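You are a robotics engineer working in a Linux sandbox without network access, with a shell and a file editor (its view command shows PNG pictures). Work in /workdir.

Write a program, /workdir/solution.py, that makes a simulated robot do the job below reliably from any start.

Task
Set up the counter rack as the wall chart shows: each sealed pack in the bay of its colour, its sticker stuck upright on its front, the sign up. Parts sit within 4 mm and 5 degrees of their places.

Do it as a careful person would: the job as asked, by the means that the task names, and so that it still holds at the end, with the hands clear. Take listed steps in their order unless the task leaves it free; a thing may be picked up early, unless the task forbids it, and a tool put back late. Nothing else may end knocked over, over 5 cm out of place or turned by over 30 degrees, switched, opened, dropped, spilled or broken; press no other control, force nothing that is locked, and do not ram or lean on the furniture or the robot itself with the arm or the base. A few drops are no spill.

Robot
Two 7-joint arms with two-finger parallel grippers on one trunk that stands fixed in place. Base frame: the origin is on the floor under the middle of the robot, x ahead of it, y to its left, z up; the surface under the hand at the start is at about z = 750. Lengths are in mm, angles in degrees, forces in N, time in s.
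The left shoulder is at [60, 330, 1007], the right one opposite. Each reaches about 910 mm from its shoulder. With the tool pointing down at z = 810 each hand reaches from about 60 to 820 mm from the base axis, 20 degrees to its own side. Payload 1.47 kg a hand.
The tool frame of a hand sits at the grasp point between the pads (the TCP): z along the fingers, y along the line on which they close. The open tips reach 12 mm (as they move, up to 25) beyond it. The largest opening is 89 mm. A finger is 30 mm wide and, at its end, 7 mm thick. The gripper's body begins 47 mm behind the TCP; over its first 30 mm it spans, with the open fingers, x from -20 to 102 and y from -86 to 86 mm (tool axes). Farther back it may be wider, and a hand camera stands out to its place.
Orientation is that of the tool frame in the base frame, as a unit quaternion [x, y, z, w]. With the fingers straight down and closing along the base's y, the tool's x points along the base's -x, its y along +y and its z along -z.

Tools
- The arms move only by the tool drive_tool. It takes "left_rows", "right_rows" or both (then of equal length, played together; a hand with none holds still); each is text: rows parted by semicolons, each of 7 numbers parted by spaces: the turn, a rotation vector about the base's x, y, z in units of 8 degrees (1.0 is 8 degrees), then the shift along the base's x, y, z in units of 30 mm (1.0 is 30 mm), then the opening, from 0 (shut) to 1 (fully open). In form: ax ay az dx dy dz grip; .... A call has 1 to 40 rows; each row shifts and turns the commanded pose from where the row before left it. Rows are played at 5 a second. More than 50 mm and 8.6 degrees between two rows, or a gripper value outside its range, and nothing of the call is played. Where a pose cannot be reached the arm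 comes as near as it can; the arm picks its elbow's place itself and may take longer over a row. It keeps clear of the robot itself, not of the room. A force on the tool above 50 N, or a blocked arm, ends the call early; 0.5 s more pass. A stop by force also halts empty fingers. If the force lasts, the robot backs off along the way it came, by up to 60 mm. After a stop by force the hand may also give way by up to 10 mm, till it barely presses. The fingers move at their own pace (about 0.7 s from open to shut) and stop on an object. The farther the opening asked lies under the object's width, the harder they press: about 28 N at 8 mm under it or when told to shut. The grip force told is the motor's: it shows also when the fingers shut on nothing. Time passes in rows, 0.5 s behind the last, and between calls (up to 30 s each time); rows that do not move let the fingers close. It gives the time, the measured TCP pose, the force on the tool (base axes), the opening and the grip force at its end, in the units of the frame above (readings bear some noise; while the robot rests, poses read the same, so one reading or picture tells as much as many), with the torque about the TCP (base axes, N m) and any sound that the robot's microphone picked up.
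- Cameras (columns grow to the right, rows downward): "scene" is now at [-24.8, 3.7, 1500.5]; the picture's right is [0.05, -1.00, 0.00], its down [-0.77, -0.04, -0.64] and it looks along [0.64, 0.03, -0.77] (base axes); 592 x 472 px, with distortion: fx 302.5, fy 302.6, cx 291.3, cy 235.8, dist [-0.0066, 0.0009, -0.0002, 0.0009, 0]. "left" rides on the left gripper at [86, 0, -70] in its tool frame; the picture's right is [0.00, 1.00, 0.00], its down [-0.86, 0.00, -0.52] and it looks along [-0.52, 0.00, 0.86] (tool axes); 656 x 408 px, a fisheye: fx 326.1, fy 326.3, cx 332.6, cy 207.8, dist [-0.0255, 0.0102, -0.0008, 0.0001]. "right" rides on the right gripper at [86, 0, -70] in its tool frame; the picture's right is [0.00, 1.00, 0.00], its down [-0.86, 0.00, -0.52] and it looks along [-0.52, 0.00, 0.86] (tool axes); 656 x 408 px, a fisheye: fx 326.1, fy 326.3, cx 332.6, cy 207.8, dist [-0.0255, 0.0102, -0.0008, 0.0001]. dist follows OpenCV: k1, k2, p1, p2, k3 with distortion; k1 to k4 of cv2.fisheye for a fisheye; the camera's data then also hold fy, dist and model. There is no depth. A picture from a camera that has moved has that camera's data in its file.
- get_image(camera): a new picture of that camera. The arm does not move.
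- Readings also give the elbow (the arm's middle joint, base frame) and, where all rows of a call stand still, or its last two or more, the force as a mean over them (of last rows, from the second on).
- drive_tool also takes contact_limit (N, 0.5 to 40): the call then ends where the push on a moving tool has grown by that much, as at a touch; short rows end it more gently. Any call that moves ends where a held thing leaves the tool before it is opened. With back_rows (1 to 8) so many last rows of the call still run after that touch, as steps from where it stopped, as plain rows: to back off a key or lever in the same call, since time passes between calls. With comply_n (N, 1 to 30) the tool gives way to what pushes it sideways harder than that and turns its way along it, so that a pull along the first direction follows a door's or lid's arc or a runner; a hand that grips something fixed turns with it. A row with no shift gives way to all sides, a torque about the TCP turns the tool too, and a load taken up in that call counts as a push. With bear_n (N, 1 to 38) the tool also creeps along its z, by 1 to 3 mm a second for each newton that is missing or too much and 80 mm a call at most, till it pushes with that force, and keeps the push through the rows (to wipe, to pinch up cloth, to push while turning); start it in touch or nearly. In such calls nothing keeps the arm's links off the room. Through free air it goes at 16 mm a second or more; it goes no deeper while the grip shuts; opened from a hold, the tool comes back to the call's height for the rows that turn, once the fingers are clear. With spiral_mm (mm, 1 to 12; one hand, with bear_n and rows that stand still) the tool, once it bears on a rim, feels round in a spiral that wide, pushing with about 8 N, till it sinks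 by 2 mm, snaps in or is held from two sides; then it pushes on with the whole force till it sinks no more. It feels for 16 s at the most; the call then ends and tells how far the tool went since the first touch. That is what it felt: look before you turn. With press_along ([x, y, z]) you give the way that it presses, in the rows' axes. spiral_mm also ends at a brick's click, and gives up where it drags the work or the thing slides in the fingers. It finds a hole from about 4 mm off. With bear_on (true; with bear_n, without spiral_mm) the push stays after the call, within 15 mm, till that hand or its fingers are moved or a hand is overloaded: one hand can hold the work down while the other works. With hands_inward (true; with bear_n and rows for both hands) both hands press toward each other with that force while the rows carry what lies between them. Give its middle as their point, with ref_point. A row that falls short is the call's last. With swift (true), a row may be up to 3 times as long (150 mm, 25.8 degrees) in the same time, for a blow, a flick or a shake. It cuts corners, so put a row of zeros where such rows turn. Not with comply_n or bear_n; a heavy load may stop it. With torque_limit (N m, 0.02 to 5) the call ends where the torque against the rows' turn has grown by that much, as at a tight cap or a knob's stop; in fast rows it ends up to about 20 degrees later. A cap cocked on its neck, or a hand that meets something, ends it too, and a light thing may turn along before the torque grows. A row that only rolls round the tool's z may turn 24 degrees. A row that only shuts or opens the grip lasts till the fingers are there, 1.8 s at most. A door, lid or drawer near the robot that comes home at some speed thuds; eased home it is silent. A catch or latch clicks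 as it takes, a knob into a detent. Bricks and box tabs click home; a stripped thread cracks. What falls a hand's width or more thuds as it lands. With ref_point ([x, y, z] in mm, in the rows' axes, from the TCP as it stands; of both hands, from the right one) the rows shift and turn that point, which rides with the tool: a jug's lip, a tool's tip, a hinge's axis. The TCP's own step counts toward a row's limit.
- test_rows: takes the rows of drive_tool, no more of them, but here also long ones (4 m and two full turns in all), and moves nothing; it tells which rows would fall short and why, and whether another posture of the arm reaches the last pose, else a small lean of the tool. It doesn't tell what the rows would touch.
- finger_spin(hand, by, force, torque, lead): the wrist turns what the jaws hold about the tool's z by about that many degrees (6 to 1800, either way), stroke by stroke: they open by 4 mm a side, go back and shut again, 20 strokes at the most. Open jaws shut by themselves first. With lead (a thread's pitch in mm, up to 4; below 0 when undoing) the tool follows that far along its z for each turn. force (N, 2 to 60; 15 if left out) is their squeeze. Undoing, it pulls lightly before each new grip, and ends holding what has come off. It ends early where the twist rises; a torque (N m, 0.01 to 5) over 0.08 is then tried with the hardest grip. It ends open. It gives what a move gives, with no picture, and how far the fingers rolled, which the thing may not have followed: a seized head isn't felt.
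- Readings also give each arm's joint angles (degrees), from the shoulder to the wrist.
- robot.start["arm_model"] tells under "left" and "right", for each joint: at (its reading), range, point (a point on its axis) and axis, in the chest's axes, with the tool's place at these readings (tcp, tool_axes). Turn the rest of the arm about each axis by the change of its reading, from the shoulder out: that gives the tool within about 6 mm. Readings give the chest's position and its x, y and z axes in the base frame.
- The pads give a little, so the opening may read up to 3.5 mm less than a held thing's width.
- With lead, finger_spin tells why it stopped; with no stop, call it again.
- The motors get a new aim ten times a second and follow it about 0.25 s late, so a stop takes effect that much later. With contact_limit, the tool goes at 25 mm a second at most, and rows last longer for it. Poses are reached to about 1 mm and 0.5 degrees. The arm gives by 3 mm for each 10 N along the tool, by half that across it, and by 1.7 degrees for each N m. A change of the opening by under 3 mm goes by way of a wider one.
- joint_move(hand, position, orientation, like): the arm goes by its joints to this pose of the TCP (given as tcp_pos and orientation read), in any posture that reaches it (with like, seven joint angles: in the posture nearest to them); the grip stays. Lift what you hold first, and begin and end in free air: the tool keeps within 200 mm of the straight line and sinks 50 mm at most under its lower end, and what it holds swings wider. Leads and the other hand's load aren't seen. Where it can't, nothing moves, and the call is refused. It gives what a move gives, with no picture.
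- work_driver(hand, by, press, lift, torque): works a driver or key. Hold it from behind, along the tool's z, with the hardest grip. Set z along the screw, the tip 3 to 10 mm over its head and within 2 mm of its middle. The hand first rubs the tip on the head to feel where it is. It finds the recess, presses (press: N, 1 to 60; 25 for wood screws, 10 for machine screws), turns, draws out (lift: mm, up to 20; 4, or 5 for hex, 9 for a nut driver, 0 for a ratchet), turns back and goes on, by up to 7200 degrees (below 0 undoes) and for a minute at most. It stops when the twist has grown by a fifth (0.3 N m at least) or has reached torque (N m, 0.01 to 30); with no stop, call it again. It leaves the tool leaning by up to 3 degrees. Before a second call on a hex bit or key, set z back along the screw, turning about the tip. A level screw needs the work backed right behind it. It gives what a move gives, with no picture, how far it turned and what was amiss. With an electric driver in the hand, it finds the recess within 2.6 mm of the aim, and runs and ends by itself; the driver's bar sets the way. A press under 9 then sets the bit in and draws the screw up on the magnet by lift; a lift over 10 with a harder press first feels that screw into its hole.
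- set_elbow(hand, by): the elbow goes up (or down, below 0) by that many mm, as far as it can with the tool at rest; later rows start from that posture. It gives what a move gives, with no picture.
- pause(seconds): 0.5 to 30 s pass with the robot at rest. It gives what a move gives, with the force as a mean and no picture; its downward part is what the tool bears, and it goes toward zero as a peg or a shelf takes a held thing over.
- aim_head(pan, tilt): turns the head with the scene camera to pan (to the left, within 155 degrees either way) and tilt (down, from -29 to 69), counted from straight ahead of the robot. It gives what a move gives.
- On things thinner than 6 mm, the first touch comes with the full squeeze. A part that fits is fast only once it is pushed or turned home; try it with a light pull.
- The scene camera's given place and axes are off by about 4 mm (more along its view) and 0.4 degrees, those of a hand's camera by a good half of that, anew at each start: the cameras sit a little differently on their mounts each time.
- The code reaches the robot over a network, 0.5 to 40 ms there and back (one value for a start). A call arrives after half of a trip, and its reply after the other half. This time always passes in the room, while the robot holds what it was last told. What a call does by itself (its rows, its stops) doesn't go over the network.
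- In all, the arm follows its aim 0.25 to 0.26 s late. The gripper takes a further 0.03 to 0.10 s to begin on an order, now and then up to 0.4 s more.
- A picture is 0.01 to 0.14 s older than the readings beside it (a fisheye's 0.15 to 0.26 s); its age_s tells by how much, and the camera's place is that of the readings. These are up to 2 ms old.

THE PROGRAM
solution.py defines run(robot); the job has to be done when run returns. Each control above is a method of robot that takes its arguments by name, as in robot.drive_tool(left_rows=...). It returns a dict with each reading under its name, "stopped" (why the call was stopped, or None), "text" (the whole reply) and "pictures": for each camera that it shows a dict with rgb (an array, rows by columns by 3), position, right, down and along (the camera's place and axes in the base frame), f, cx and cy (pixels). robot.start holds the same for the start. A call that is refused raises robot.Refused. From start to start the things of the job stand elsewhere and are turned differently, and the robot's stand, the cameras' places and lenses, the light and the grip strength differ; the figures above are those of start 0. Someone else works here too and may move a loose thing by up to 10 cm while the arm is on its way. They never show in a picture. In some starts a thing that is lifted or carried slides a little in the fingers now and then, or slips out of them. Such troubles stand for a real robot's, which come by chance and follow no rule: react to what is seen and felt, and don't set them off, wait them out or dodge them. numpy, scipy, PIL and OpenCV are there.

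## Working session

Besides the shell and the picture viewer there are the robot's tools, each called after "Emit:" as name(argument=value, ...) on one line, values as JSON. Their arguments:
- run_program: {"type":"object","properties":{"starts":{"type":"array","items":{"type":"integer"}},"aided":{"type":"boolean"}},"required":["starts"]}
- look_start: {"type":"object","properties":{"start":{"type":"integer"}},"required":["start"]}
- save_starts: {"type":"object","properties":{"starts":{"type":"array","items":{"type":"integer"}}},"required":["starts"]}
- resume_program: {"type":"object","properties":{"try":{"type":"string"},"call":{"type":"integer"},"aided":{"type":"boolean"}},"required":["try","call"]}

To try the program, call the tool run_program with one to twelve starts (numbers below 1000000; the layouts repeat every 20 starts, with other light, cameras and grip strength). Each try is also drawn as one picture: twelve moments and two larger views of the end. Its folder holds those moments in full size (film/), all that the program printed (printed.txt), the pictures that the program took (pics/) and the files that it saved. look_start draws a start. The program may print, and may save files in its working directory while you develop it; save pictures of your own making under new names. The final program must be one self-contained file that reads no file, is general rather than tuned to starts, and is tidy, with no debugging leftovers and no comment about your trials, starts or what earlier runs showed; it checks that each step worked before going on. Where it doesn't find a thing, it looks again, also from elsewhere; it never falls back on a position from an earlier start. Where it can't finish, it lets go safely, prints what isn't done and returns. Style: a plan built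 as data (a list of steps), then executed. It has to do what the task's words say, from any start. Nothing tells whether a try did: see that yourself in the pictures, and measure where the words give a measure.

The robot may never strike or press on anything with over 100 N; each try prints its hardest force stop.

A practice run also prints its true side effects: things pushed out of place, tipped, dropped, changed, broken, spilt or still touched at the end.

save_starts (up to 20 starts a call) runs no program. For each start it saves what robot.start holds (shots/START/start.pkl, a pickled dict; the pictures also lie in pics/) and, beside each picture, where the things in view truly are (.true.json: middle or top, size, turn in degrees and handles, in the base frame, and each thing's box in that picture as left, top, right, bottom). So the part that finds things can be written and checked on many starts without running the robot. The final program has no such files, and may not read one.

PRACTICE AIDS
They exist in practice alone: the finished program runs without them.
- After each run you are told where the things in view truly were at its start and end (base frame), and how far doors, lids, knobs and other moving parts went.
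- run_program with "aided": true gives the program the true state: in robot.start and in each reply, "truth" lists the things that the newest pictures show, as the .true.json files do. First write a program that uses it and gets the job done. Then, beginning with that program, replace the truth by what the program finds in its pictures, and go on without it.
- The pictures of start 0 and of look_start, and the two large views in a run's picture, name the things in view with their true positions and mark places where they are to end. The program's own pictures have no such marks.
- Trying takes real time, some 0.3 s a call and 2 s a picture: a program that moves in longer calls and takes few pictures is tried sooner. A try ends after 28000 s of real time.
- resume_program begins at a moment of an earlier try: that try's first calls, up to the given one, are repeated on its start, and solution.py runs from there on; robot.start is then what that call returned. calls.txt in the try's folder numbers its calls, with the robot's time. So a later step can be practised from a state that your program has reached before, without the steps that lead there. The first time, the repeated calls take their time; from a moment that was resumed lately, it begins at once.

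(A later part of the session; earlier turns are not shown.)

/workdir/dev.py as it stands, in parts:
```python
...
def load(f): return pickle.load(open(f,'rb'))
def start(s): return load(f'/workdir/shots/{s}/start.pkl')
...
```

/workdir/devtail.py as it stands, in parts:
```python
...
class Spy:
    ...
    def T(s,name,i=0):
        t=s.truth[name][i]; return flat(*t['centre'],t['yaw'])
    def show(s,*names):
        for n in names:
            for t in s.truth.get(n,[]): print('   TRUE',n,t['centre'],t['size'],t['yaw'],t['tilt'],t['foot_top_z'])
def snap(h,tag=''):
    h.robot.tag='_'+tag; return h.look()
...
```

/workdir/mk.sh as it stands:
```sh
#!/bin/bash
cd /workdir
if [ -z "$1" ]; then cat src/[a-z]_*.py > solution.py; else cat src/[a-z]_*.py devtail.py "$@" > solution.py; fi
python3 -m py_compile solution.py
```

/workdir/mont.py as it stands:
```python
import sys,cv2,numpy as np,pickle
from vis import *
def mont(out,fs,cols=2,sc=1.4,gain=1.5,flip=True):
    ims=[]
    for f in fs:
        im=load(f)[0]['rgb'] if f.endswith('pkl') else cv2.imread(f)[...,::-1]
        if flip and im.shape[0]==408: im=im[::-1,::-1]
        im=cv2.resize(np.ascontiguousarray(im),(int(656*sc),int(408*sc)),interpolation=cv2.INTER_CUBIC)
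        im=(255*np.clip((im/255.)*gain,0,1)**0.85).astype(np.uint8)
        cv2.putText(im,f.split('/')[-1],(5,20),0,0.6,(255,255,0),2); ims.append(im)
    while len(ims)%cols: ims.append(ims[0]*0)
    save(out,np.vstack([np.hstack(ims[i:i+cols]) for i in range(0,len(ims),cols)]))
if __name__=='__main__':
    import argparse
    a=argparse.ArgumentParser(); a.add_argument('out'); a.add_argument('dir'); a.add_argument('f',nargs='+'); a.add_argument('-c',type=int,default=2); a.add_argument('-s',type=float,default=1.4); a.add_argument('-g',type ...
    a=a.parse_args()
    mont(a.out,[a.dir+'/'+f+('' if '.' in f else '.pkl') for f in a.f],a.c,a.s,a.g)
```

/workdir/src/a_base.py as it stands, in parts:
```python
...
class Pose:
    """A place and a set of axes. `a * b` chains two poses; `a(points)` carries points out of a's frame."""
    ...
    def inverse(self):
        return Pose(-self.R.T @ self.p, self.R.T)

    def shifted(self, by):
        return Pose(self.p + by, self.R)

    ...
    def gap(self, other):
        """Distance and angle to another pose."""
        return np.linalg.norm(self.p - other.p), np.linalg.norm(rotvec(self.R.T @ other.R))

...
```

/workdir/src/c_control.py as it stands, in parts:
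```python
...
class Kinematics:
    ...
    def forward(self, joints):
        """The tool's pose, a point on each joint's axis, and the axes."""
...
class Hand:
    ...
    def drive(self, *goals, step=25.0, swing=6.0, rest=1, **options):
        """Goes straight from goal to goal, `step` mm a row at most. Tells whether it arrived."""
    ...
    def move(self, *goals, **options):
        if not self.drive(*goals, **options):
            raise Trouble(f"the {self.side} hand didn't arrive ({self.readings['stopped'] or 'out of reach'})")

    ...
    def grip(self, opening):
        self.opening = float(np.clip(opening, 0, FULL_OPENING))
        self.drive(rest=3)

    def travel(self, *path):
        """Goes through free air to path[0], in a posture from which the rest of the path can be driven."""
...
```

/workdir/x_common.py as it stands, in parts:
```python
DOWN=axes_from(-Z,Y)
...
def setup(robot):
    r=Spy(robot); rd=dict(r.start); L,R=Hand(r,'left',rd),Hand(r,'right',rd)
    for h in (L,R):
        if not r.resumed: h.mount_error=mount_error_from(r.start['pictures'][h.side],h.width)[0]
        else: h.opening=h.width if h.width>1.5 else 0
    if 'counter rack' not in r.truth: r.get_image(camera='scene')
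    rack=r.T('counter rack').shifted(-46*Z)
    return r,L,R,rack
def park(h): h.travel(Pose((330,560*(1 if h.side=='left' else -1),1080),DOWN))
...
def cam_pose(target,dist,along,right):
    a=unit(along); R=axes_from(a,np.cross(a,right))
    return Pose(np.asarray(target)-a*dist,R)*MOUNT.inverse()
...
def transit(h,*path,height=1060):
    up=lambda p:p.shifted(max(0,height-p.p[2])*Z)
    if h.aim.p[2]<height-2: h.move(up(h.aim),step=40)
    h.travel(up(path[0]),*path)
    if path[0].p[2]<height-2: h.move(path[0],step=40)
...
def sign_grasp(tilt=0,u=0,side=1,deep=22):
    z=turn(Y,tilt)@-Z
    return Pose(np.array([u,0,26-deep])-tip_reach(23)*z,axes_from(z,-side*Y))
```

```bash
cd /workdir && cat > x13.py <<'E'
def run(robot):
    r,L,R,rack=setup(robot); r.verbose=True
    r.get_image(camera='scene'); r.show('shop sign')
    S=r.T('shop sign'); G=sign_grasp(45,0,-1,28); print(G.R)
    if G.x[2]<0: G=sign_grasp(45,0,1,28)
    at=lambda z:rack*Pose((0,45,z+26))*G
    g=S*G
    R.grip(42); L.grip(89)
    transit(R,g.shifted(70*Z),g,at(200),at(150)); snap(R,'sign1')
    R.move(g.shifted(35*Z)); R.move(g,step=8,contact_limit=5); R.grip(0); R.move(g.shifted(60*Z),step=15); snap(R,'sign2'); r.show('shop sign')
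    R.move(g.shifted(215*Z)); R.move(at(215),step=25); snap(R,'s215')
    R.move(at(195)); snap(R,'s195'); r.show('shop sign')
    L.travel(cam_pose(rack((-20,45,150)),300,rack.R@(0.25,1,-0.35),Y)); snap(L,'front')
    R.drive(at(140),step=3,contact_limit=5); print('depth',(rack.inverse()*R.pose*G.inverse()).p-26*Z); snap(R,'sdown'); r.show('shop sign','sign post')
    R.aim=R.pose
    R.drive(rest=10,bear_n=8,press_along=[0,0,-1]); print('depth',(rack.inverse()*R.pose*G.inverse()).p-26*Z); R.aim=R.pose
    R.grip(45); R.move(R.aim.shifted(60*Z)); snap(R,'sdone'); snap(L,'ldone'); r.show('shop sign','sign post','counter rack')
    print(rack.inverse()(r.T('shop sign').p))
    transit(R,Pose((330,-560,1080),DOWN),height=1080)
    r.get_image(camera='scene')
E
./mk.sh x_common.py x13.py
```

```text
(no output)
```

Emit:
resume_program(try="019_start2", call=320, aided=true)

```text
start 2: the program crashed; ended at 485 s after 29 calls; force stops 0; side effects: none; picture: runs/022_start2/film.png
truly, at the start (base frame, mm): counter rack middle [576.0, 125.0, 796.0], turned -88.0 degrees; sealed tart pack middle [516.0, 441.0, 763.0], turned -179.0 degrees; tart sticker middle [563.0, -195.0, 805.0], turned -97.0 degrees; sealed pillow biscuit pack middle [454.0, 294.0, 763.0], turned -180.0 degrees; pillow biscuit sticker middle [551.0, -294.0, 805.0], turned -97.0 degrees; sealed berry biscuit pack middle [424.0, 449.0, 763.0], turned 171.0 degrees; berry biscuit sticker middle [569.0, -145.0, 805.0], turned -97.0 degrees; sealed matcha biscuit pack middle [598.0, 403.0, 763.0], turned 178.0 degrees; matcha biscuit sticker middle [557.0, -244.0, 805.0], turned -97.0 degrees; sign post middle [385.0, 109.0, 757.0], turned -142.0 degrees; sign post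 middle [476.0, 121.0, 757.0], turned -134.0 degrees; shop sign middle [423.0, -123.0, 776.0], turned -104.0 degrees; sticker stand middle [560.0, -220.0, 780.0], turned -97.0 degrees; mix label middle [685.0, -130.0, 750.0], turned -78.0 degrees; tart label middle [735.0, -115.0, 750.0], turned -98.0 degrees; tongs middle [700.0, 75.0, 765.0], turned -84.0 degrees
truly, at the end (base frame, mm): counter rack middle [576.0, 125.0, 796.0], turned -88.0 degrees; sealed tart pack middle [568.0, 246.0, 824.0], turned -88.0 degrees; tart sticker middle [557.0, 243.0, 831.0], turned -88.0 degrees; sealed pillow biscuit pack middle [571.0, 165.0, 824.0], turned -88.0 degrees; pillow biscuit sticker middle [560.0, 163.0, 831.0], turned -88.0 degrees; sealed berry biscuit pack middle [574.0, 85.0, 824.0], turned -88.0 degrees; berry biscuit sticker middle [563.0, 85.0, 831.0], turned -88.0 degrees; sealed matcha biscuit pack middle [529.0, 415.0, 763.0], turned 178.0 degrees; matcha biscuit sticker middle [557.0, -244.0, 805.0], turned -97.0 degrees; sign post middle [617.0, 246.0, 847.0], turned 2.0 degrees; sign post middle [626.0, 7.0, 847.0], turned 2.0 degrees; shop sign middle [621.0, 127.0, 940.0], turned -88.0 degrees; tongs middle [700.0, 75.0, 765.0], turned -84.0 degrees; pillow biscuit middle [813.0, 120.0, 759.0], turned 25.0 degrees; pillow biscuit middle [813.0, 145.0, 759.0], turned -27.0 degrees; pillow biscuit middle [808.0, 173.0, 759.0], turned -1.0 degrees
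, 1060.0] F [0.5, 0.2, 0.0] T [0.01, 0.03, -0.02] w 42.0 0.1  [  8 -30   1 141  50  59 -90]
  #5 drive r [416.7, -139.8, 862.5] F [-0.1, 1.0, 0.3] T [0.0, -0.01, -0.03] w 42.0 0.0  
  #8 drive r [417.8, -138.7, 828.9] F [0.1, 0.2, -0.1] T [-0.05, 0.01, 0.04] w 42.0 0.1  
  #9 drive r [418.4, -139.6, 791.6] F [0.5, -0.8, 0.7] T [0.0, -0.01, 0.02] w 42.0 0.1  
  #10 drive r [418.3, -139.9, 790.6] F [-0.4, 0.6, -0.8] T [-0.02, 0.05, 0.01] w 23.2 27.9  
  #11 drive r [418.5, -140.9, 849.9] F [0.2, 0.3, -2.0] T [0.0, 0.02, -0.02] w 23.2 27.4  
   TRUE shop sign [423.0, -124.0, 836.0] [263.0, 23.0, 52.0] -104.0 0 [810.0, 862.0]
  #14 drive r [417.0, -141.5, 1006.3] F [-0.5, 0.9, -2.2] T [0.01, -0.01, -0.02] w 23.2 27.9  
  #15 drive r [619.9, 111.5, 1004.7] F [0.0, 0.9, -0.7] T [-0.04, -0.03, 0.01] w 23.2 27.7  
  #18 drive r [620.4, 110.6, 985.9] F [-0.9, 0.2, -1.6] T [-0.01, -0.02, -0.04] w 23.2 27.6  
   TRUE shop sign [620.0, 128.0, 971.0] [263.0, 23.0, 52.0] -88.0 0 [944.0, 998.0]
  #21 joint l [451.1, 185.4, 998.1] F [-1.4, -0.4, 0.4] T [0.0, 0.02, 0.01] w 88.9 0.1  [-19 -44  44 156  56  26 152]
  #24 drive r [622.9, 109.4, 954.1] F [0.7, -0.1, 0.0] T [0.1, 0.0, 0.0] w 23.2 27.7 stopped in row 14 (right hand): the force on the tool change 
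depth [ -0.5  46.3 162.5]
   TRUE shop sign [622.0, 127.0, 940.0] [263.0, 23.0, 52.0] -88.0 0 [914.0, 966.0]
   TRUE sign post [617.0, 246.0, 847.0] [14.0, 14.0, 170.0] 2.0 180 [762.0, 932.0]
   TRUE sign post [626.0, 7.0, 847.0] [14.0, 14.0, 170.0] 2.0 180 [762.0, 932.0]
  #27 drive r [622.7, 109.4, 954.0] F [-0.2, 0.3, 6.0] T [-0.03, 0.03, -0.01] w 23.2 27.5  
depth [ -0.5  46.3 162.4]
  #28 drive r [622.6, 109.4, 954.1] F [1.0, 0.1, -1.4] T [0.01, 0.01, -0.01] w 45.1 0.1  
  #29 drive r [621.9, 110.6, 1007.7] F [-0.3, 0.2, 0.0] T [-0.02, 0.04, 0.0] w 45.1 0.0  
Traceback (most recent call last):
  File "solution.py", line 544, in run
    R.grip(45); R.move(R.aim.shifted(60*Z)); snap(R,'sdone'); snap(L,'ldone'); r.show('shop sign','sign post','counter rack')
                ~~~~~~^^^^^^^^^^^^^^^^^^^^^
  File "solution.py", line 393, in move
    raise Trouble(f"the {self.side} hand didn't arrive ({self.readings['stopped'] or 'out of reach'})")
<run_path>.Trouble: the right hand didn't arrive (out of reach)
```

```bash
cd /workdir && ls runs/022_start2/*.pkl; ./py mont.py tmp/a.png runs/022_start2 007_sign1 013_sign2 020_s195 023_front -c 2 -s 1.35
```

```text
runs/022_start2/001.pkl
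runs/022_start2/007_sign1.pkl
runs/022_start2/013_sign2.pkl
runs/022_start2/017_s215.pkl
runs/022_start2/020_s195.pkl
runs/022_start2/023_front.pkl
runs/022_start2/026_sdown.pkl
```

View /workdir/tmp/a.png

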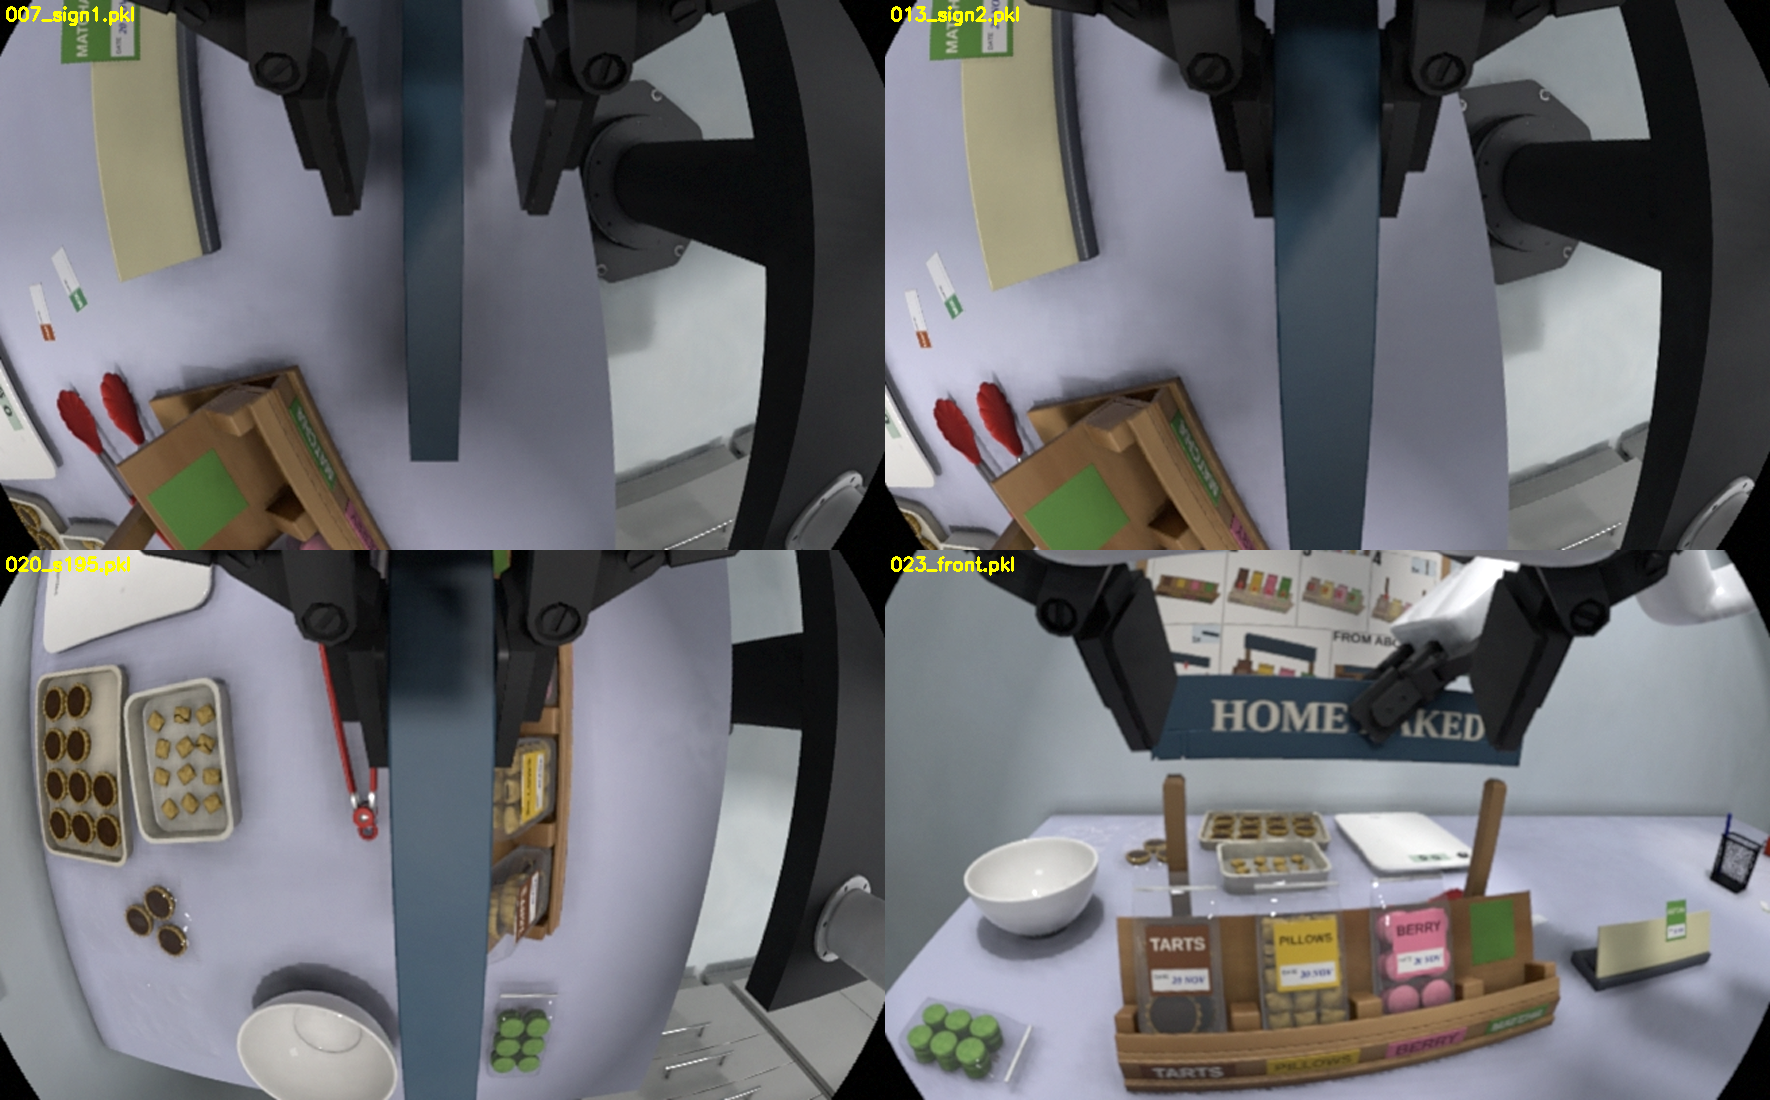

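```bash
cd /workdir && ./py - <<'E'
exec(open('dev.py').read()); exec(open('x_common.py').read())
p,t,rd=load('runs/022_start2/026_sdown.pkl')
print(rd['right_joint angles'],rd['right_elbow'],rd['left_joint angles'],rd['left_elbow'])
print(rd['text'])
K=Kinematics(start(2),'right')
P=Pose(rd['right_tcp_pos'],Rotation.from_quat(rd['right_orientation']).as_matrix())
j=np.array(rd['right_joint angles']); print(K.forward(j)[0].gap(P))
for dz in (30,60,90,120): print(dz,K.inverse(P.shifted(dz*Z),j))
E
```

```text
[21.2, 36.9, 10.0, 79.9, 45.5, 50.8, -89.5] [259.4, -242.6, 1209.0] [-18.7, -43.8, 43.7, 156.1, 56.2, 25.7, 152.1] [-94.3, 236.3, 1246.1]
taken
(np.float64(0.6923181974670349), np.float64(0.15696832221381649))
30 [ 21.36  35.37   9.52  77.8   44.29  53.57 -86.64]
60 [ 21.53  34.17   9.01  75.16  42.97  56.52 -83.69]
90 [ 21.69  33.41   8.55  71.88  41.69  59.66 -80.72]
120 [ 21.86  33.29   8.15  67.58  40.39  63.13 -77.61]
```

View /workdir/runs/022_start2/film.png

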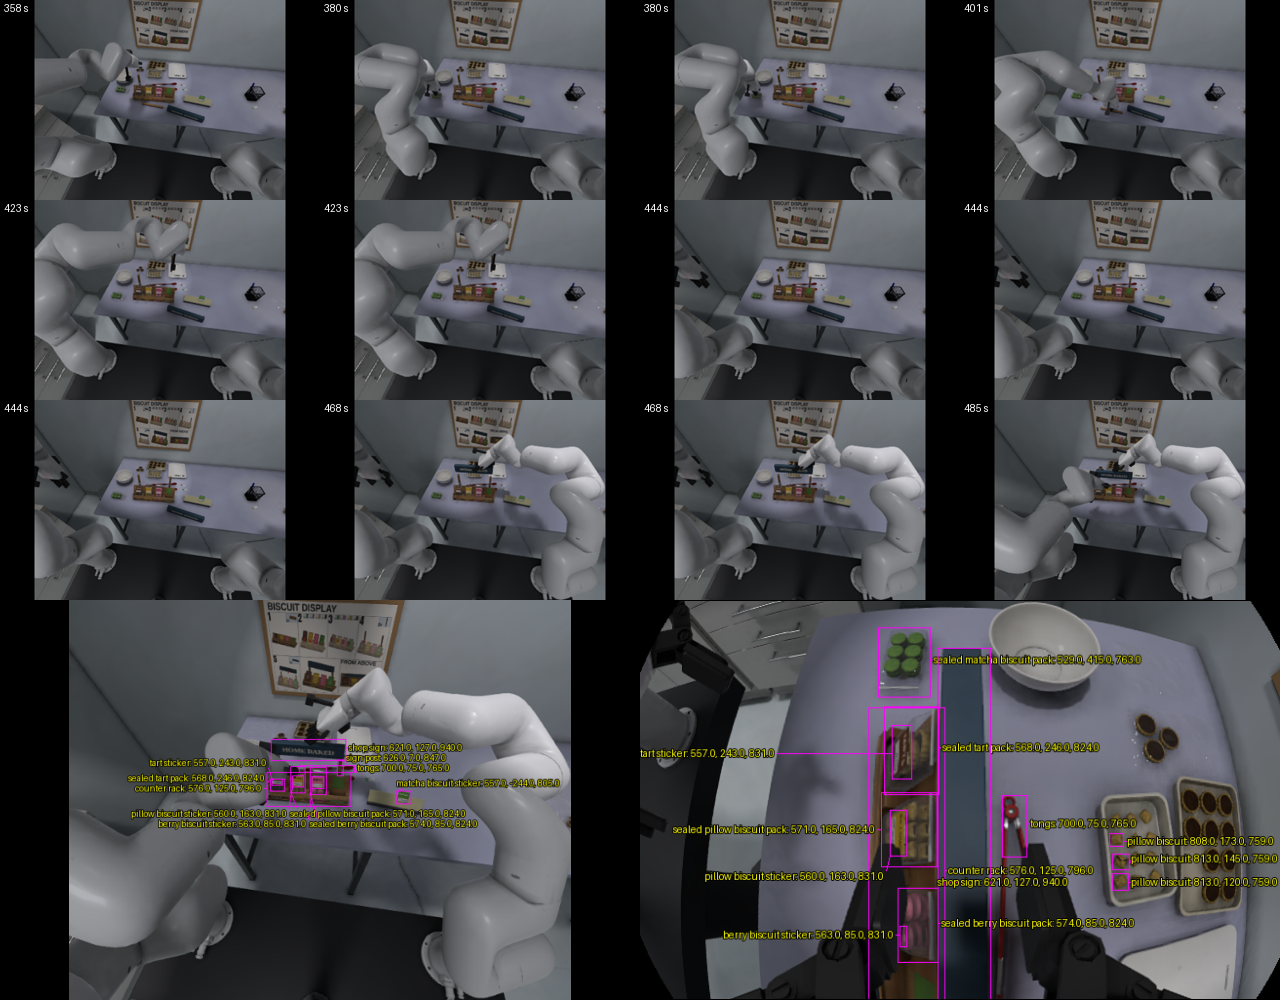

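```bash
cd /workdir && grep -i -A3 "row" runs/016_start2/printed.txt | head -8 | cut -c1-400; cat > x14.py <<'E'
def run(robot):
    r,L,R,rack=setup(robot); r.verbose=False
    pickle.dump(robot.start,open('start.pkl','wb'))
    transit(R,Pose((440,-300,1070),DOWN),height=1040); snap(R,'R1')
    park(R)
    transit(L,Pose((440,320,1070),DOWN),height=1040); snap(L,'L1')
    L.travel(Pose((440,30,1070),DOWN)); snap(L,'L2')
    park(L)
    r.aim_head(pan=0,tilt=50); r.tag='_S'; r.get_image(camera='scene')
    if robot.start['left_tcp_pos'][0]%1>0.75:
        t=r.test_rows(left_rows='0 0 0 1 0 0 1; 0 0 0 30 0 0 1'); print({k:v for k,v in t.items() if not k.startswith(('left_','right_')) and k!='truth'})
        t=r.test_rows(left_rows='0 0 0 1 0 0 1'); print(t['text'])
E
./mk.sh x_common.py x14.py
```

```text
every row is in reach
near sticker [ 0.2 -2.2  6.9] -89.0 79 | pack [ -0.1  -1.  -13.2] 60 | tip [ 5.5 13.1 12.9] [-0.3, -0.6, -0.5] 0.6
L [ 0.4 -0.  -0.4] [-3.5  0.5  2.2]
press sticker [ 0.2 -2.2  6.9] -89.0 87 | pack [ -0.1  -0.5 -14. ] 60 | tip [ 5.7 13.  12.9] [0.8, 0.4, 0.1] 0.6
--
every row is in reach
near sticker [ 0.2 -1.8  6.3] -88.0 79 | pack [ -1.1  -0.6 -13.9] 60 | tip [ 4.9 13.3 12.3] [0.5, 0.0, -0.3] 0.4
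L [ 0.4  0.3 -0.3] [-4.3  0.   2.2]
```

Emit:
run_program(starts=[20,21,22,23,24,25,26,27,28,29], aided=true)

```text
start 20: the program ran to its end; ended at 28 s after 13 calls; force stops 0; side effects: none; picture: runs/023_start20/film.png
truly, at the start (base frame, mm): counter rack middle [601.0, 83.0, 796.0], turned -91.0 degrees; sealed tart pack middle [560.0, 411.0, 763.0], turned -176.0 degrees; tart sticker middle [621.0, -212.0, 805.0], turned -85.0 degrees; sealed pillow biscuit pack middle [483.0, 229.0, 763.0], turned -173.0 degrees; pillow biscuit sticker middle [629.0, -312.0, 805.0], turned -85.0 degrees; sealed berry biscuit pack middle [459.0, 392.0, 763.0], turned 175.0 degrees; berry biscuit sticker middle [617.0, -162.0, 805.0], turned -85.0 degrees; sealed matcha biscuit pack middle [644.0, 352.0, 763.0], turned 177.0 degrees; matcha biscuit sticker middle [625.0, -262.0, 805.0], turned -85.0 degrees; sign post middle [445.0, 56.0, 757.0], turned -131.0 degrees; sign post middle [497.0, 17.0, 757.0], turned -143.0 degrees; shop sign middle [507.0, -229.0, 776.0], turned -94.0 degrees; batch card middle [220.0, 878.0, 871.0], turned -4.0 degrees; sticker stand middle [623.0, -237.0, 780.0], turned -85.0 degrees; mix label middle [735.0, -180.0, 750.0], turned -78.0 degrees; tongs middle [750.0, 25.0, 765.0], turned -84.0 degrees
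truly, at the end (base frame, mm): counter rack middle [601.0, 83.0, 796.0], turned -91.0 degrees; sealed tart pack middle [560.0, 411.0, 763.0], turned -176.0 degrees; tart sticker middle [621.0, -212.0, 805.0], turned -85.0 degrees; sealed pillow biscuit pack middle [483.0, 229.0, 763.0], turned -173.0 degrees; pillow biscuit sticker middle [629.0, -312.0, 805.0], turned -85.0 degrees; sealed berry biscuit pack middle [459.0, 392.0, 763.0], turned 175.0 degrees; berry biscuit sticker middle [617.0, -162.0, 805.0], turned -85.0 degrees; sealed matcha biscuit pack middle [644.0, 352.0, 763.0], turned 177.0 degrees; matcha biscuit sticker middle [625.0, -262.0, 805.0], turned -85.0 degrees; sign post middle [445.0, 56.0, 757.0], turned -131.0 degrees; sign post middle [497.0, 17.0, 757.0], turned -143.0 degrees; shop sign middle [507.0, -229.0, 776.0], turned -94.0 degrees

start 21: the program ran to its end; ended at 24 s after 13 calls; force stops 0; side effects: none; picture: runs/023_start21/film.png
truly, at the start (base frame, mm): counter rack middle [515.0, 51.0, 796.0], turned -87.0 degrees; sealed tart pack middle [461.0, 412.0, 763.0], turned -175.0 degrees; tart sticker middle [477.0, -229.0, 805.0], turned -82.0 degrees; sealed pillow biscuit pack middle [357.0, 243.0, 763.0], turned -175.0 degrees; pillow biscuit sticker middle [491.0, -328.0, 805.0], turned -82.0 degrees; sealed berry biscuit pack middle [364.0, 408.0, 763.0], turned 20.0 degrees; berry biscuit sticker middle [470.0, -179.0, 805.0], turned -82.0 degrees; sealed matcha biscuit pack middle [548.0, 329.0, 763.0], turned 177.0 degrees; matcha biscuit sticker middle [484.0, -278.0, 805.0], turned -82.0 degrees; sign post middle [369.0, 18.0, 757.0], turned -132.0 degrees; sign post middle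 [409.0, 81.0, 757.0], turned -135.0 degrees; shop sign middle [374.0, -226.0, 776.0], turned -85.0 degrees; sticker stand middle [481.0, -253.0, 780.0], turned -82.0 degrees; weighing bowl middle [670.0, 370.0, 784.0], turned -90.0 degrees; tongs middle [650.0, 25.0, 765.0], turned -84.0 degrees; mix label middle [635.0, -180.0, 750.0], turned -78.0 degrees
truly, at the end (base frame, mm): counter rack middle [515.0, 51.0, 796.0], turned -87.0 degrees; sealed tart pack middle [461.0, 412.0, 763.0], turned -175.0 degrees; tart sticker middle [477.0, -229.0, 805.0], turned -82.0 degrees; sealed pillow biscuit pack middle [357.0, 243.0, 763.0], turned -175.0 degrees; pillow biscuit sticker middle [491.0, -328.0, 805.0], turned -82.0 degrees; sealed berry biscuit pack middle [364.0, 408.0, 763.0], turned 20.0 degrees; berry biscuit sticker middle [470.0, -179.0, 805.0], turned -82.0 degrees; sealed matcha biscuit pack middle [548.0, 329.0, 763.0], turned 177.0 degrees; matcha biscuit sticker middle [484.0, -278.0, 805.0], turned -82.0 degrees; sign post middle [369.0, 18.0, 757.0], turned -132.0 degrees; sign post middle [409.0, 81.0, 757.0], turned -135.0 degrees; shop sign middle [374.0, -226.0, 776.0], turned -85.0 degrees; blue marker pen middle [647.0, -688.0, 822.0], turned -57.0 degrees; mesh pen holder middle [620.0, -716.0, 796.0], turned -86.0 degrees

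start 22: the program ran to its end; ended at 28 s after 16 calls; force stops 0; side effects: none; picture: runs/023_start22/film.png
truly, at the start (base frame, mm): counter rack middle [576.0, 125.0, 796.0], turned -88.0 degrees; sealed tart pack middle [516.0, 441.0, 763.0], turned -179.0 degrees; tart sticker middle [563.0, -195.0, 805.0], turned -97.0 degrees; sealed pillow biscuit pack middle [454.0, 294.0, 763.0], turned -180.0 degrees; pillow biscuit sticker middle [551.0, -294.0, 805.0], turned -97.0 degrees; sealed berry biscuit pack middle [424.0, 449.0, 763.0], turned 171.0 degrees; berry biscuit sticker middle [569.0, -145.0, 805.0], turned -97.0 degrees; sealed matcha biscuit pack middle [598.0, 403.0, 763.0], turned 178.0 degrees; matcha biscuit sticker middle [557.0, -244.0, 805.0], turned -97.0 degrees; sign post middle [385.0, 109.0, 757.0], turned -142.0 degrees; sign post middle [476.0, 122.0, 757.0], turned -134.0 degrees; shop sign middle [423.0, -123.0, 776.0], turned -104.0 degrees; weighing bowl middle [720.0, 420.0, 784.0], turned -90.0 degrees; sticker stand middle [560.0, -220.0, 780.0], turned -97.0 degrees; tongs middle [700.0, 76.0, 765.0], turned -84.0 degrees
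truly, at the end (base frame, mm): counter rack middle [576.0, 125.0, 796.0], turned -88.0 degrees; sealed tart pack middle [516.0, 441.0, 763.0], turned -179.0 degrees; tart sticker middle [563.0, -195.0, 805.0], turned -97.0 degrees; sealed pillow biscuit pack middle [454.0, 294.0, 763.0], turned -180.0 degrees; pillow biscuit sticker middle [551.0, -294.0, 805.0], turned -97.0 degrees; sealed berry biscuit pack middle [424.0, 449.0, 763.0], turned 171.0 degrees; berry biscuit sticker middle [569.0, -145.0, 805.0], turned -97.0 degrees; sealed matcha biscuit pack middle [598.0, 403.0, 763.0], turned 178.0 degrees; matcha biscuit sticker middle [557.0, -244.0, 805.0], turned -97.0 degrees; sign post middle [385.0, 109.0, 757.0], turned -142.0 degrees; sign post middle [476.0, 122.0, 757.0], turned -134.0 degrees; shop sign middle [423.0, -123.0, 776.0], turned -104.0 degrees; blue marker pen middle [697.0, -638.0, 822.0], turned -57.0 degrees
{'stopped': None, 'text': 'left hand would fall short: row 2 (row 2: the arm is stretched; short by 601.0 mm and 0.0 degrees; no clear posture reaches the last pose from here)', 'left hand would fall short': 'row 2 (row 2: the arm is stretched; short by 601.0 mm and 0.0 degrees; no clear posture reaches the last pose from here)', 'pictures': {}}
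every row is in reach

start 23: the program ran to its end; ended at 23 s after 13 calls; force stops 0; side effects: none; picture: runs/023_start23/film.png
truly, at the start (base frame, mm): counter rack middle [534.0, 38.0, 796.0], turned -89.0 degrees; sealed tart pack middle [469.0, 369.0, 763.0], turned -176.0 degrees; tart sticker middle [500.0, -260.0, 805.0], turned -108.0 degrees; sealed pillow biscuit pack middle [371.0, 193.0, 763.0], turned 60.0 degrees; pillow biscuit sticker middle [469.0, -355.0, 805.0], turned -108.0 degrees; sealed berry biscuit pack middle [355.0, 370.0, 763.0], turned 12.0 degrees; berry biscuit sticker middle [515.0, -213.0, 805.0], turned -108.0 degrees; sealed matcha biscuit pack middle [548.0, 303.0, 763.0], turned 178.0 degrees; matcha biscuit sticker middle [484.0, -308.0, 805.0], turned -108.0 degrees; sign post middle [344.0, -41.0, 757.0], turned -116.0 degrees; sign post middle [414.0, -13.0, 757.0], turned -122.0 degrees; shop sign middle [389.0, -290.0, 776.0], turned -97.0 degrees; sticker stand middle [492.0, -284.0, 780.0], turned -108.0 degrees; mix label middle [635.0, -230.0, 750.0], turned -78.0 degrees; tongs middle [650.0, -25.0, 765.0], turned -84.0 degrees; tart label middle [685.0, -215.0, 750.0], turned -98.0 degrees
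truly, at the end (base frame, mm): counter rack middle [534.0, 38.0, 796.0], turned -89.0 degrees; sealed tart pack middle [469.0, 369.0, 763.0], turned -176.0 degrees; tart sticker middle [500.0, -260.0, 805.0], turned -108.0 degrees; sealed pillow biscuit pack middle [371.0, 193.0, 763.0], turned 60.0 degrees; pillow biscuit sticker middle [469.0, -355.0, 805.0], turned -108.0 degrees; sealed berry biscuit pack middle [355.0, 370.0, 763.0], turned 12.0 degrees; berry biscuit sticker middle [515.0, -213.0, 805.0], turned -108.0 degrees; sealed matcha biscuit pack middle [548.0, 303.0, 763.0], turned 178.0 degrees; matcha biscuit sticker middle [484.0, -308.0, 805.0], turned -108.0 degrees; sign post middle [344.0, -41.0, 757.0], turned -116.0 degrees; sign post middle [414.0, -13.0, 757.0], turned -122.0 degrees; shop sign middle [389.0, -290.0, 776.0], turned -97.0 degrees; blue marker pen middle [647.0, -738.0, 822.0], turned -57.0 degrees; sticker stand middle [492.0, -284.0, 780.0], turned -108.0 degrees

start 24: the program ran to its end; ended at 26 s after 14 calls; force stops 0; side effects: none; picture: runs/023_start24/film.png
truly, at the start (base frame, mm): counter rack middle [676.0, 18.0, 796.0], turned -89.0 degrees; sealed tart pack middle [613.0, 356.0, 763.0], turned -180.0 degrees; tart sticker middle [699.0, -254.0, 805.0], turned -88.0 degrees; sealed pillow biscuit pack middle [538.0, 181.0, 763.0], turned -153.0 degrees; pillow biscuit sticker middle [703.0, -354.0, 805.0], turned -88.0 degrees; sealed berry biscuit pack middle [539.0, 370.0, 763.0], turned -180.0 degrees; berry biscuit sticker middle [698.0, -204.0, 805.0], turned -88.0 degrees; sealed matcha biscuit pack middle [693.0, 311.0, 763.0], turned -8.0 degrees; matcha biscuit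 sticker middle [701.0, -304.0, 805.0], turned -88.0 degrees; sign post middle [504.0, 13.0, 757.0], turned -120.0 degrees; sign post middle [566.0, 14.0, 757.0], turned -130.0 degrees; shop sign middle [627.0, -301.0, 776.0], turned -89.0 degrees; sticker stand middle [700.0, -279.0, 780.0], turned -88.0 degrees; tongs middle [800.0, -24.0, 765.0], turned -84.0 degrees
truly, at the end (base frame, mm): counter rack middle [676.0, 18.0, 796.0], turned -89.0 degrees; sealed tart pack middle [613.0, 356.0, 763.0], turned -180.0 degrees; tart sticker middle [699.0, -254.0, 805.0], turned -88.0 degrees; sealed pillow biscuit pack middle [538.0, 181.0, 763.0], turned -153.0 degrees; pillow biscuit sticker middle [703.0, -354.0, 805.0], turned -88.0 degrees; sealed berry biscuit pack middle [539.0, 370.0, 763.0], turned -180.0 degrees; berry biscuit sticker middle [698.0, -204.0, 805.0], turned -88.0 degrees; sealed matcha biscuit pack middle [693.0, 311.0, 763.0], turned -8.0 degrees; matcha biscuit sticker middle [701.0, -304.0, 805.0], turned -88.0 degrees; sign post middle [504.0, 13.0, 757.0], turned -120.0 degrees; sign post middle [566.0, 14.0, 757.0], turned -130.0 degrees; shop sign middle [627.0, -301.0, 776.0], turned -89.0 degrees; batch card middle [270.0, 828.0, 871.0], turned -4.0 degrees

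start 25: the program ran to its end; ended at 25 s after 17 calls; force stops 0; side effects: none; picture: runs/023_start25/film.png
truly, at the start (base frame, mm): counter rack middle [574.0, -42.0, 796.0], turned -93.0 degrees; sealed tart pack middle [505.0, 312.0, 763.0], turned -167.0 degrees; tart sticker middle [567.0, -321.0, 805.0], turned -109.0 degrees; sealed pillow biscuit pack middle [430.0, 144.0, 763.0], turned 15.0 degrees; pillow biscuit sticker middle [534.0, -416.0, 805.0], turned -109.0 degrees; sealed berry biscuit pack middle [414.0, 303.0, 763.0], turned -177.0 degrees; berry biscuit sticker middle [583.0, -274.0, 805.0], turned -109.0 degrees; sealed matcha biscuit pack middle [598.0, 253.0, 763.0], turned 178.0 degrees; matcha biscuit sticker middle [550.0, -369.0, 805.0], turned -109.0 degrees; sign post middle [398.0, -51.0, 757.0], turned -119.0 degrees; sign post middle [468.0, -49.0, 757.0], turned -125.0 degrees; shop sign middle [435.0, -297.0, 776.0], turned -95.0 degrees; sticker stand middle [559.0, -345.0, 780.0], turned -109.0 degrees; mix label middle [685.0, -280.0, 750.0], turned -78.0 degrees; backing paper middle [685.0, -280.0, 750.0], turned -78.0 degrees; tart label middle [735.0, -265.0, 750.0], turned -98.0 degrees
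truly, at the end (base frame, mm): counter rack middle [574.0, -42.0, 796.0], turned -93.0 degrees; sealed tart pack middle [505.0, 312.0, 763.0], turned -167.0 degrees; tart sticker middle [567.0, -321.0, 805.0], turned -109.0 degrees; sealed pillow biscuit pack middle [430.0, 144.0, 763.0], turned 15.0 degrees; pillow biscuit sticker middle [534.0, -416.0, 805.0], turned -109.0 degrees; sealed berry biscuit pack middle [414.0, 303.0, 763.0], turned -177.0 degrees; berry biscuit sticker middle [583.0, -274.0, 805.0], turned -109.0 degrees; sealed matcha biscuit pack middle [598.0, 253.0, 763.0], turned 178.0 degrees; matcha biscuit sticker middle [550.0, -369.0, 805.0], turned -109.0 degrees; sign post middle [398.0, -51.0, 757.0], turned -119.0 degrees; sign post middle [468.0, -49.0, 757.0], turned -125.0 degrees; shop sign middle [435.0, -297.0, 776.0], turned -95.0 degrees; sticker stand middle [559.0, -345.0, 780.0], turned -109.0 degrees
{'stopped': None, 'text': 'left hand would fall short: row 2 (row 2: the arm is stretched; short by 600.0 mm and 0.0 degrees; no clear posture reaches the last pose from here)', 'left hand would fall short': 'row 2 (row 2: the arm is stretched; short by 600.0 mm and 0.0 degrees; no clear posture reaches the last pose from here)', 'pictures': {}}
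every row is in reach

start 26: the program ran to its end; ended at 26 s after 14 calls; force stops 0; side effects: none; picture: runs/023_start26/film.png
truly, at the start (base frame, mm): counter rack middle [671.0, -26.0, 796.0], turned -93.0 degrees; sealed tart pack middle [609.0, 282.0, 763.0], turned -178.0 degrees; tart sticker middle [616.0, -336.0, 805.0], turned -79.0 degrees; sealed pillow biscuit pack middle [529.0, 126.0, 763.0], turned -172.0 degrees; pillow biscuit sticker middle [635.0, -434.0, 805.0], turned -79.0 degrees; sealed berry biscuit pack middle [517.0, 297.0, 763.0], turned -174.0 degrees; berry biscuit sticker middle [607.0, -287.0, 805.0], turned -79.0 degrees; sealed matcha biscuit pack middle [691.0, 296.0, 763.0], turned 175.0 degrees; matcha biscuit sticker middle [625.0, -385.0, 805.0], turned -79.0 degrees; sign post middle [492.0, -83.0, 757.0], turned -134.0 degrees; sign post middle [564.0, -42.0, 757.0], turned -133.0 degrees; shop sign middle [515.0, -322.0, 776.0], turned -99.0 degrees; sticker stand middle [621.0, -361.0, 780.0], turned -79.0 degrees
truly, at the end (base frame, mm): counter rack middle [671.0, -26.0, 796.0], turned -93.0 degrees; sealed tart pack middle [609.0, 282.0, 763.0], turned -178.0 degrees; tart sticker middle [616.0, -336.0, 805.0], turned -79.0 degrees; sealed pillow biscuit pack middle [529.0, 126.0, 763.0], turned -172.0 degrees; pillow biscuit sticker middle [635.0, -434.0, 805.0], turned -79.0 degrees; sealed berry biscuit pack middle [517.0, 297.0, 763.0], turned -174.0 degrees; berry biscuit sticker middle [607.0, -287.0, 805.0], turned -79.0 degrees; sealed matcha biscuit pack middle [691.0, 296.0, 763.0], turned 175.0 degrees; matcha biscuit sticker middle [625.0, -385.0, 805.0], turned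 -79.0 degrees; sign post middle [492.0, -83.0, 757.0], turned -134.0 degrees; sign post middle [564.0, -42.0, 757.0], turned -133.0 degrees; shop sign middle [515.0, -322.0, 776.0], turned -99.0 degrees

start 27: the program ran to its end; ended at 23 s after 14 calls; force stops 0; side effects: none; picture: runs/023_start27/film.png
truly, at the start (base frame, mm): counter rack middle [628.0, -66.0, 796.0], turned -92.0 degrees; sealed tart pack middle [539.0, 254.0, 763.0], turned 174.0 degrees; tart sticker middle [668.0, -371.0, 805.0], turned -90.0 degrees; sealed pillow biscuit pack middle [482.0, 109.0, 763.0], turned 125.0 degrees; pillow biscuit sticker middle [668.0, -471.0, 805.0], turned -90.0 degrees; sealed berry biscuit pack middle [451.0, 254.0, 763.0], turned -178.0 degrees; berry biscuit sticker middle [669.0, -321.0, 805.0], turned -90.0 degrees; sealed matcha biscuit pack middle [647.0, 232.0, 763.0], turned 180.0 degrees; matcha biscuit sticker middle [668.0, -421.0, 805.0], turned -90.0 degrees; sign post middle [458.0, -147.0, 757.0], turned -132.0 degrees; sign post middle [517.0, -62.0, 757.0], turned -123.0 degrees; shop sign middle [539.0, -393.0, 776.0], turned -84.0 degrees; sticker stand middle [668.0, -396.0, 780.0], turned -90.0 degrees; mix label middle [735.0, -330.0, 750.0], turned -78.0 degrees; tart label middle [785.0, -315.0, 750.0], turned -98.0 degrees; tongs middle [750.0, -125.0, 765.0], turned -84.0 degrees
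truly, at the end (base frame, mm): counter rack middle [628.0, -66.0, 796.0], turned -92.0 degrees; sealed tart pack middle [539.0, 254.0, 763.0], turned 174.0 degrees; tart sticker middle [668.0, -371.0, 805.0], turned -90.0 degrees; sealed pillow biscuit pack middle [482.0, 109.0, 763.0], turned 125.0 degrees; pillow biscuit sticker middle [668.0, -471.0, 805.0], turned -90.0 degrees; sealed berry biscuit pack middle [451.0, 254.0, 763.0], turned -178.0 degrees; berry biscuit sticker middle [669.0, -321.0, 805.0], turned -90.0 degrees; sealed matcha biscuit pack middle [647.0, 232.0, 763.0], turned 180.0 degrees; matcha biscuit sticker middle [668.0, -421.0, 805.0], turned -90.0 degrees; sign post middle [458.0, -147.0, 757.0], turned -132.0 degrees; sign post middle [517.0, -62.0, 757.0], turned -123.0 degrees; shop sign middle [539.0, -393.0, 776.0], turned -84.0 degrees; batch card middle [220.0, 728.0, 871.0], turned -4.0 degrees

start 28: the program ran to its end; ended at 24 s after 14 calls; force stops 0; side effects: none; picture: runs/023_start28/film.png
truly, at the start (base frame, mm): counter rack middle [613.0, -59.0, 796.0], turned -80.0 degrees; sealed tart pack middle [555.0, 292.0, 763.0], turned 179.0 degrees; tart sticker middle [618.0, -331.0, 805.0], turned -126.0 degrees; sealed pillow biscuit pack middle [474.0, 142.0, 763.0], turned 177.0 degrees; pillow biscuit sticker middle [559.0, -412.0, 805.0], turned -126.0 degrees; sealed berry biscuit pack middle [462.0, 292.0, 763.0], turned 166.0 degrees; berry biscuit sticker middle [647.0, -291.0, 805.0], turned -126.0 degrees; sealed matcha biscuit pack middle [641.0, 209.0, 763.0], turned -179.0 degrees; matcha biscuit sticker middle [588.0, -372.0, 805.0], turned -126.0 degrees; sign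 post middle [430.0, -39.0, 757.0], turned -114.0 degrees; sign post middle [477.0, -18.0, 757.0], turned -116.0 degrees; shop sign middle [452.0, -318.0, 776.0], turned -81.0 degrees; sticker stand middle [603.0, -352.0, 780.0], turned -126.0 degrees; mix label middle [735.0, -280.0, 750.0], turned -78.0 degrees; tart label middle [785.0, -265.0, 750.0], turned -98.0 degrees
truly, at the end (base frame, mm): counter rack middle [613.0, -59.0, 796.0], turned -80.0 degrees; sealed tart pack middle [555.0, 292.0, 763.0], turned 179.0 degrees; tart sticker middle [618.0, -331.0, 805.0], turned -126.0 degrees; sealed pillow biscuit pack middle [474.0, 142.0, 763.0], turned 177.0 degrees; pillow biscuit sticker middle [559.0, -412.0, 805.0], turned -126.0 degrees; sealed berry biscuit pack middle [462.0, 292.0, 763.0], turned 166.0 degrees; berry biscuit sticker middle [647.0, -291.0, 805.0], turned -126.0 degrees; sealed matcha biscuit pack middle [641.0, 209.0, 763.0], turned -179.0 degrees; matcha biscuit sticker middle [588.0, -372.0, 805.0], turned -126.0 degrees; sign post middle [430.0, -39.0, 757.0], turned -114.0 degrees; sign post middle [477.0, -18.0, 757.0], turned -116.0 degrees; shop sign middle [452.0, -318.0, 776.0], turned -81.0 degrees; batch card middle [220.0, 778.0, 871.0], turned -4.0 degrees

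start 29: the program ran to its end; ended at 21 s after 13 calls; force stops 0; side effects: none; picture: runs/023_start29/film.png
truly, at the start (base frame, mm): counter rack middle [565.0, -1.0, 796.0], turned -82.0 degrees; sealed tart pack middle [516.0, 318.0, 763.0], turned 178.0 degrees; tart sticker middle [532.0, -318.0, 805.0], turned -67.0 degrees; sealed pillow biscuit pack middle [436.0, 141.0, 763.0], turned -175.0 degrees; pillow biscuit sticker middle [571.0, -410.0, 805.0], turned -67.0 degrees; sealed berry biscuit pack middle [425.0, 274.0, 763.0], turned -177.0 degrees; berry biscuit sticker middle [513.0, -272.0, 805.0], turned -67.0 degrees; sealed matcha biscuit pack middle [592.0, 279.0, 763.0], turned -179.0 degrees; matcha biscuit sticker middle [552.0, -364.0, 805.0], turned -67.0 degrees; sign post middle [386.0, -19.0, 757.0], turned -139.0 degrees; sign post middle [430.0, -40.0, 757.0], turned -113.0 degrees; shop sign middle [439.0, -293.0, 776.0], turned -90.0 degrees; sticker stand middle [542.0, -341.0, 780.0], turned -67.0 degrees; tongs middle [700.0, -75.0, 765.0], turned -84.0 degrees; mix label middle [685.0, -280.0, 750.0], turned -78.0 degrees; tart label middle [735.0, -265.0, 750.0], turned -98.0 degrees
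truly, at the end (base frame, mm): counter rack middle [565.0, -1.0, 796.0], turned -82.0 degrees; sealed tart pack middle [516.0, 318.0, 763.0], turned 178.0 degrees; tart sticker middle [532.0, -318.0, 805.0], turned -67.0 degrees; sealed pillow biscuit pack middle [436.0, 141.0, 763.0], turned -175.0 degrees; pillow biscuit sticker middle [571.0, -410.0, 805.0], turned -67.0 degrees; sealed berry biscuit pack middle [425.0, 274.0, 763.0], turned -177.0 degrees; berry biscuit sticker middle [513.0, -272.0, 805.0], turned -67.0 degrees; sealed matcha biscuit pack middle [592.0, 279.0, 763.0], turned -179.0 degrees; matcha biscuit sticker middle [552.0, -364.0, 805.0], turned -67.0 degrees; sign post middle [386.0, -19.0, 757.0], turned -139.0 degrees; sign post middle [430.0, -40.0, 757.0], turned -113.0 degrees; shop sign middle [439.0, -293.0, 776.0], turned -90.0 degrees; sticker stand middle [542.0, -341.0, 780.0], turned -67.0 degrees
```

```bash
cd /workdir && ./py - <<'E'
from mont import *
import glob
fs=[]
for s in (24,28,23): fs+=[glob.glob(f'runs/023_start{s}/*_{t}.pkl')[0] for t in ('L1','L2','R1')]
mont('tmp/a.png',fs,3,1.0,1.2)
E
```

```text
(no output)
```

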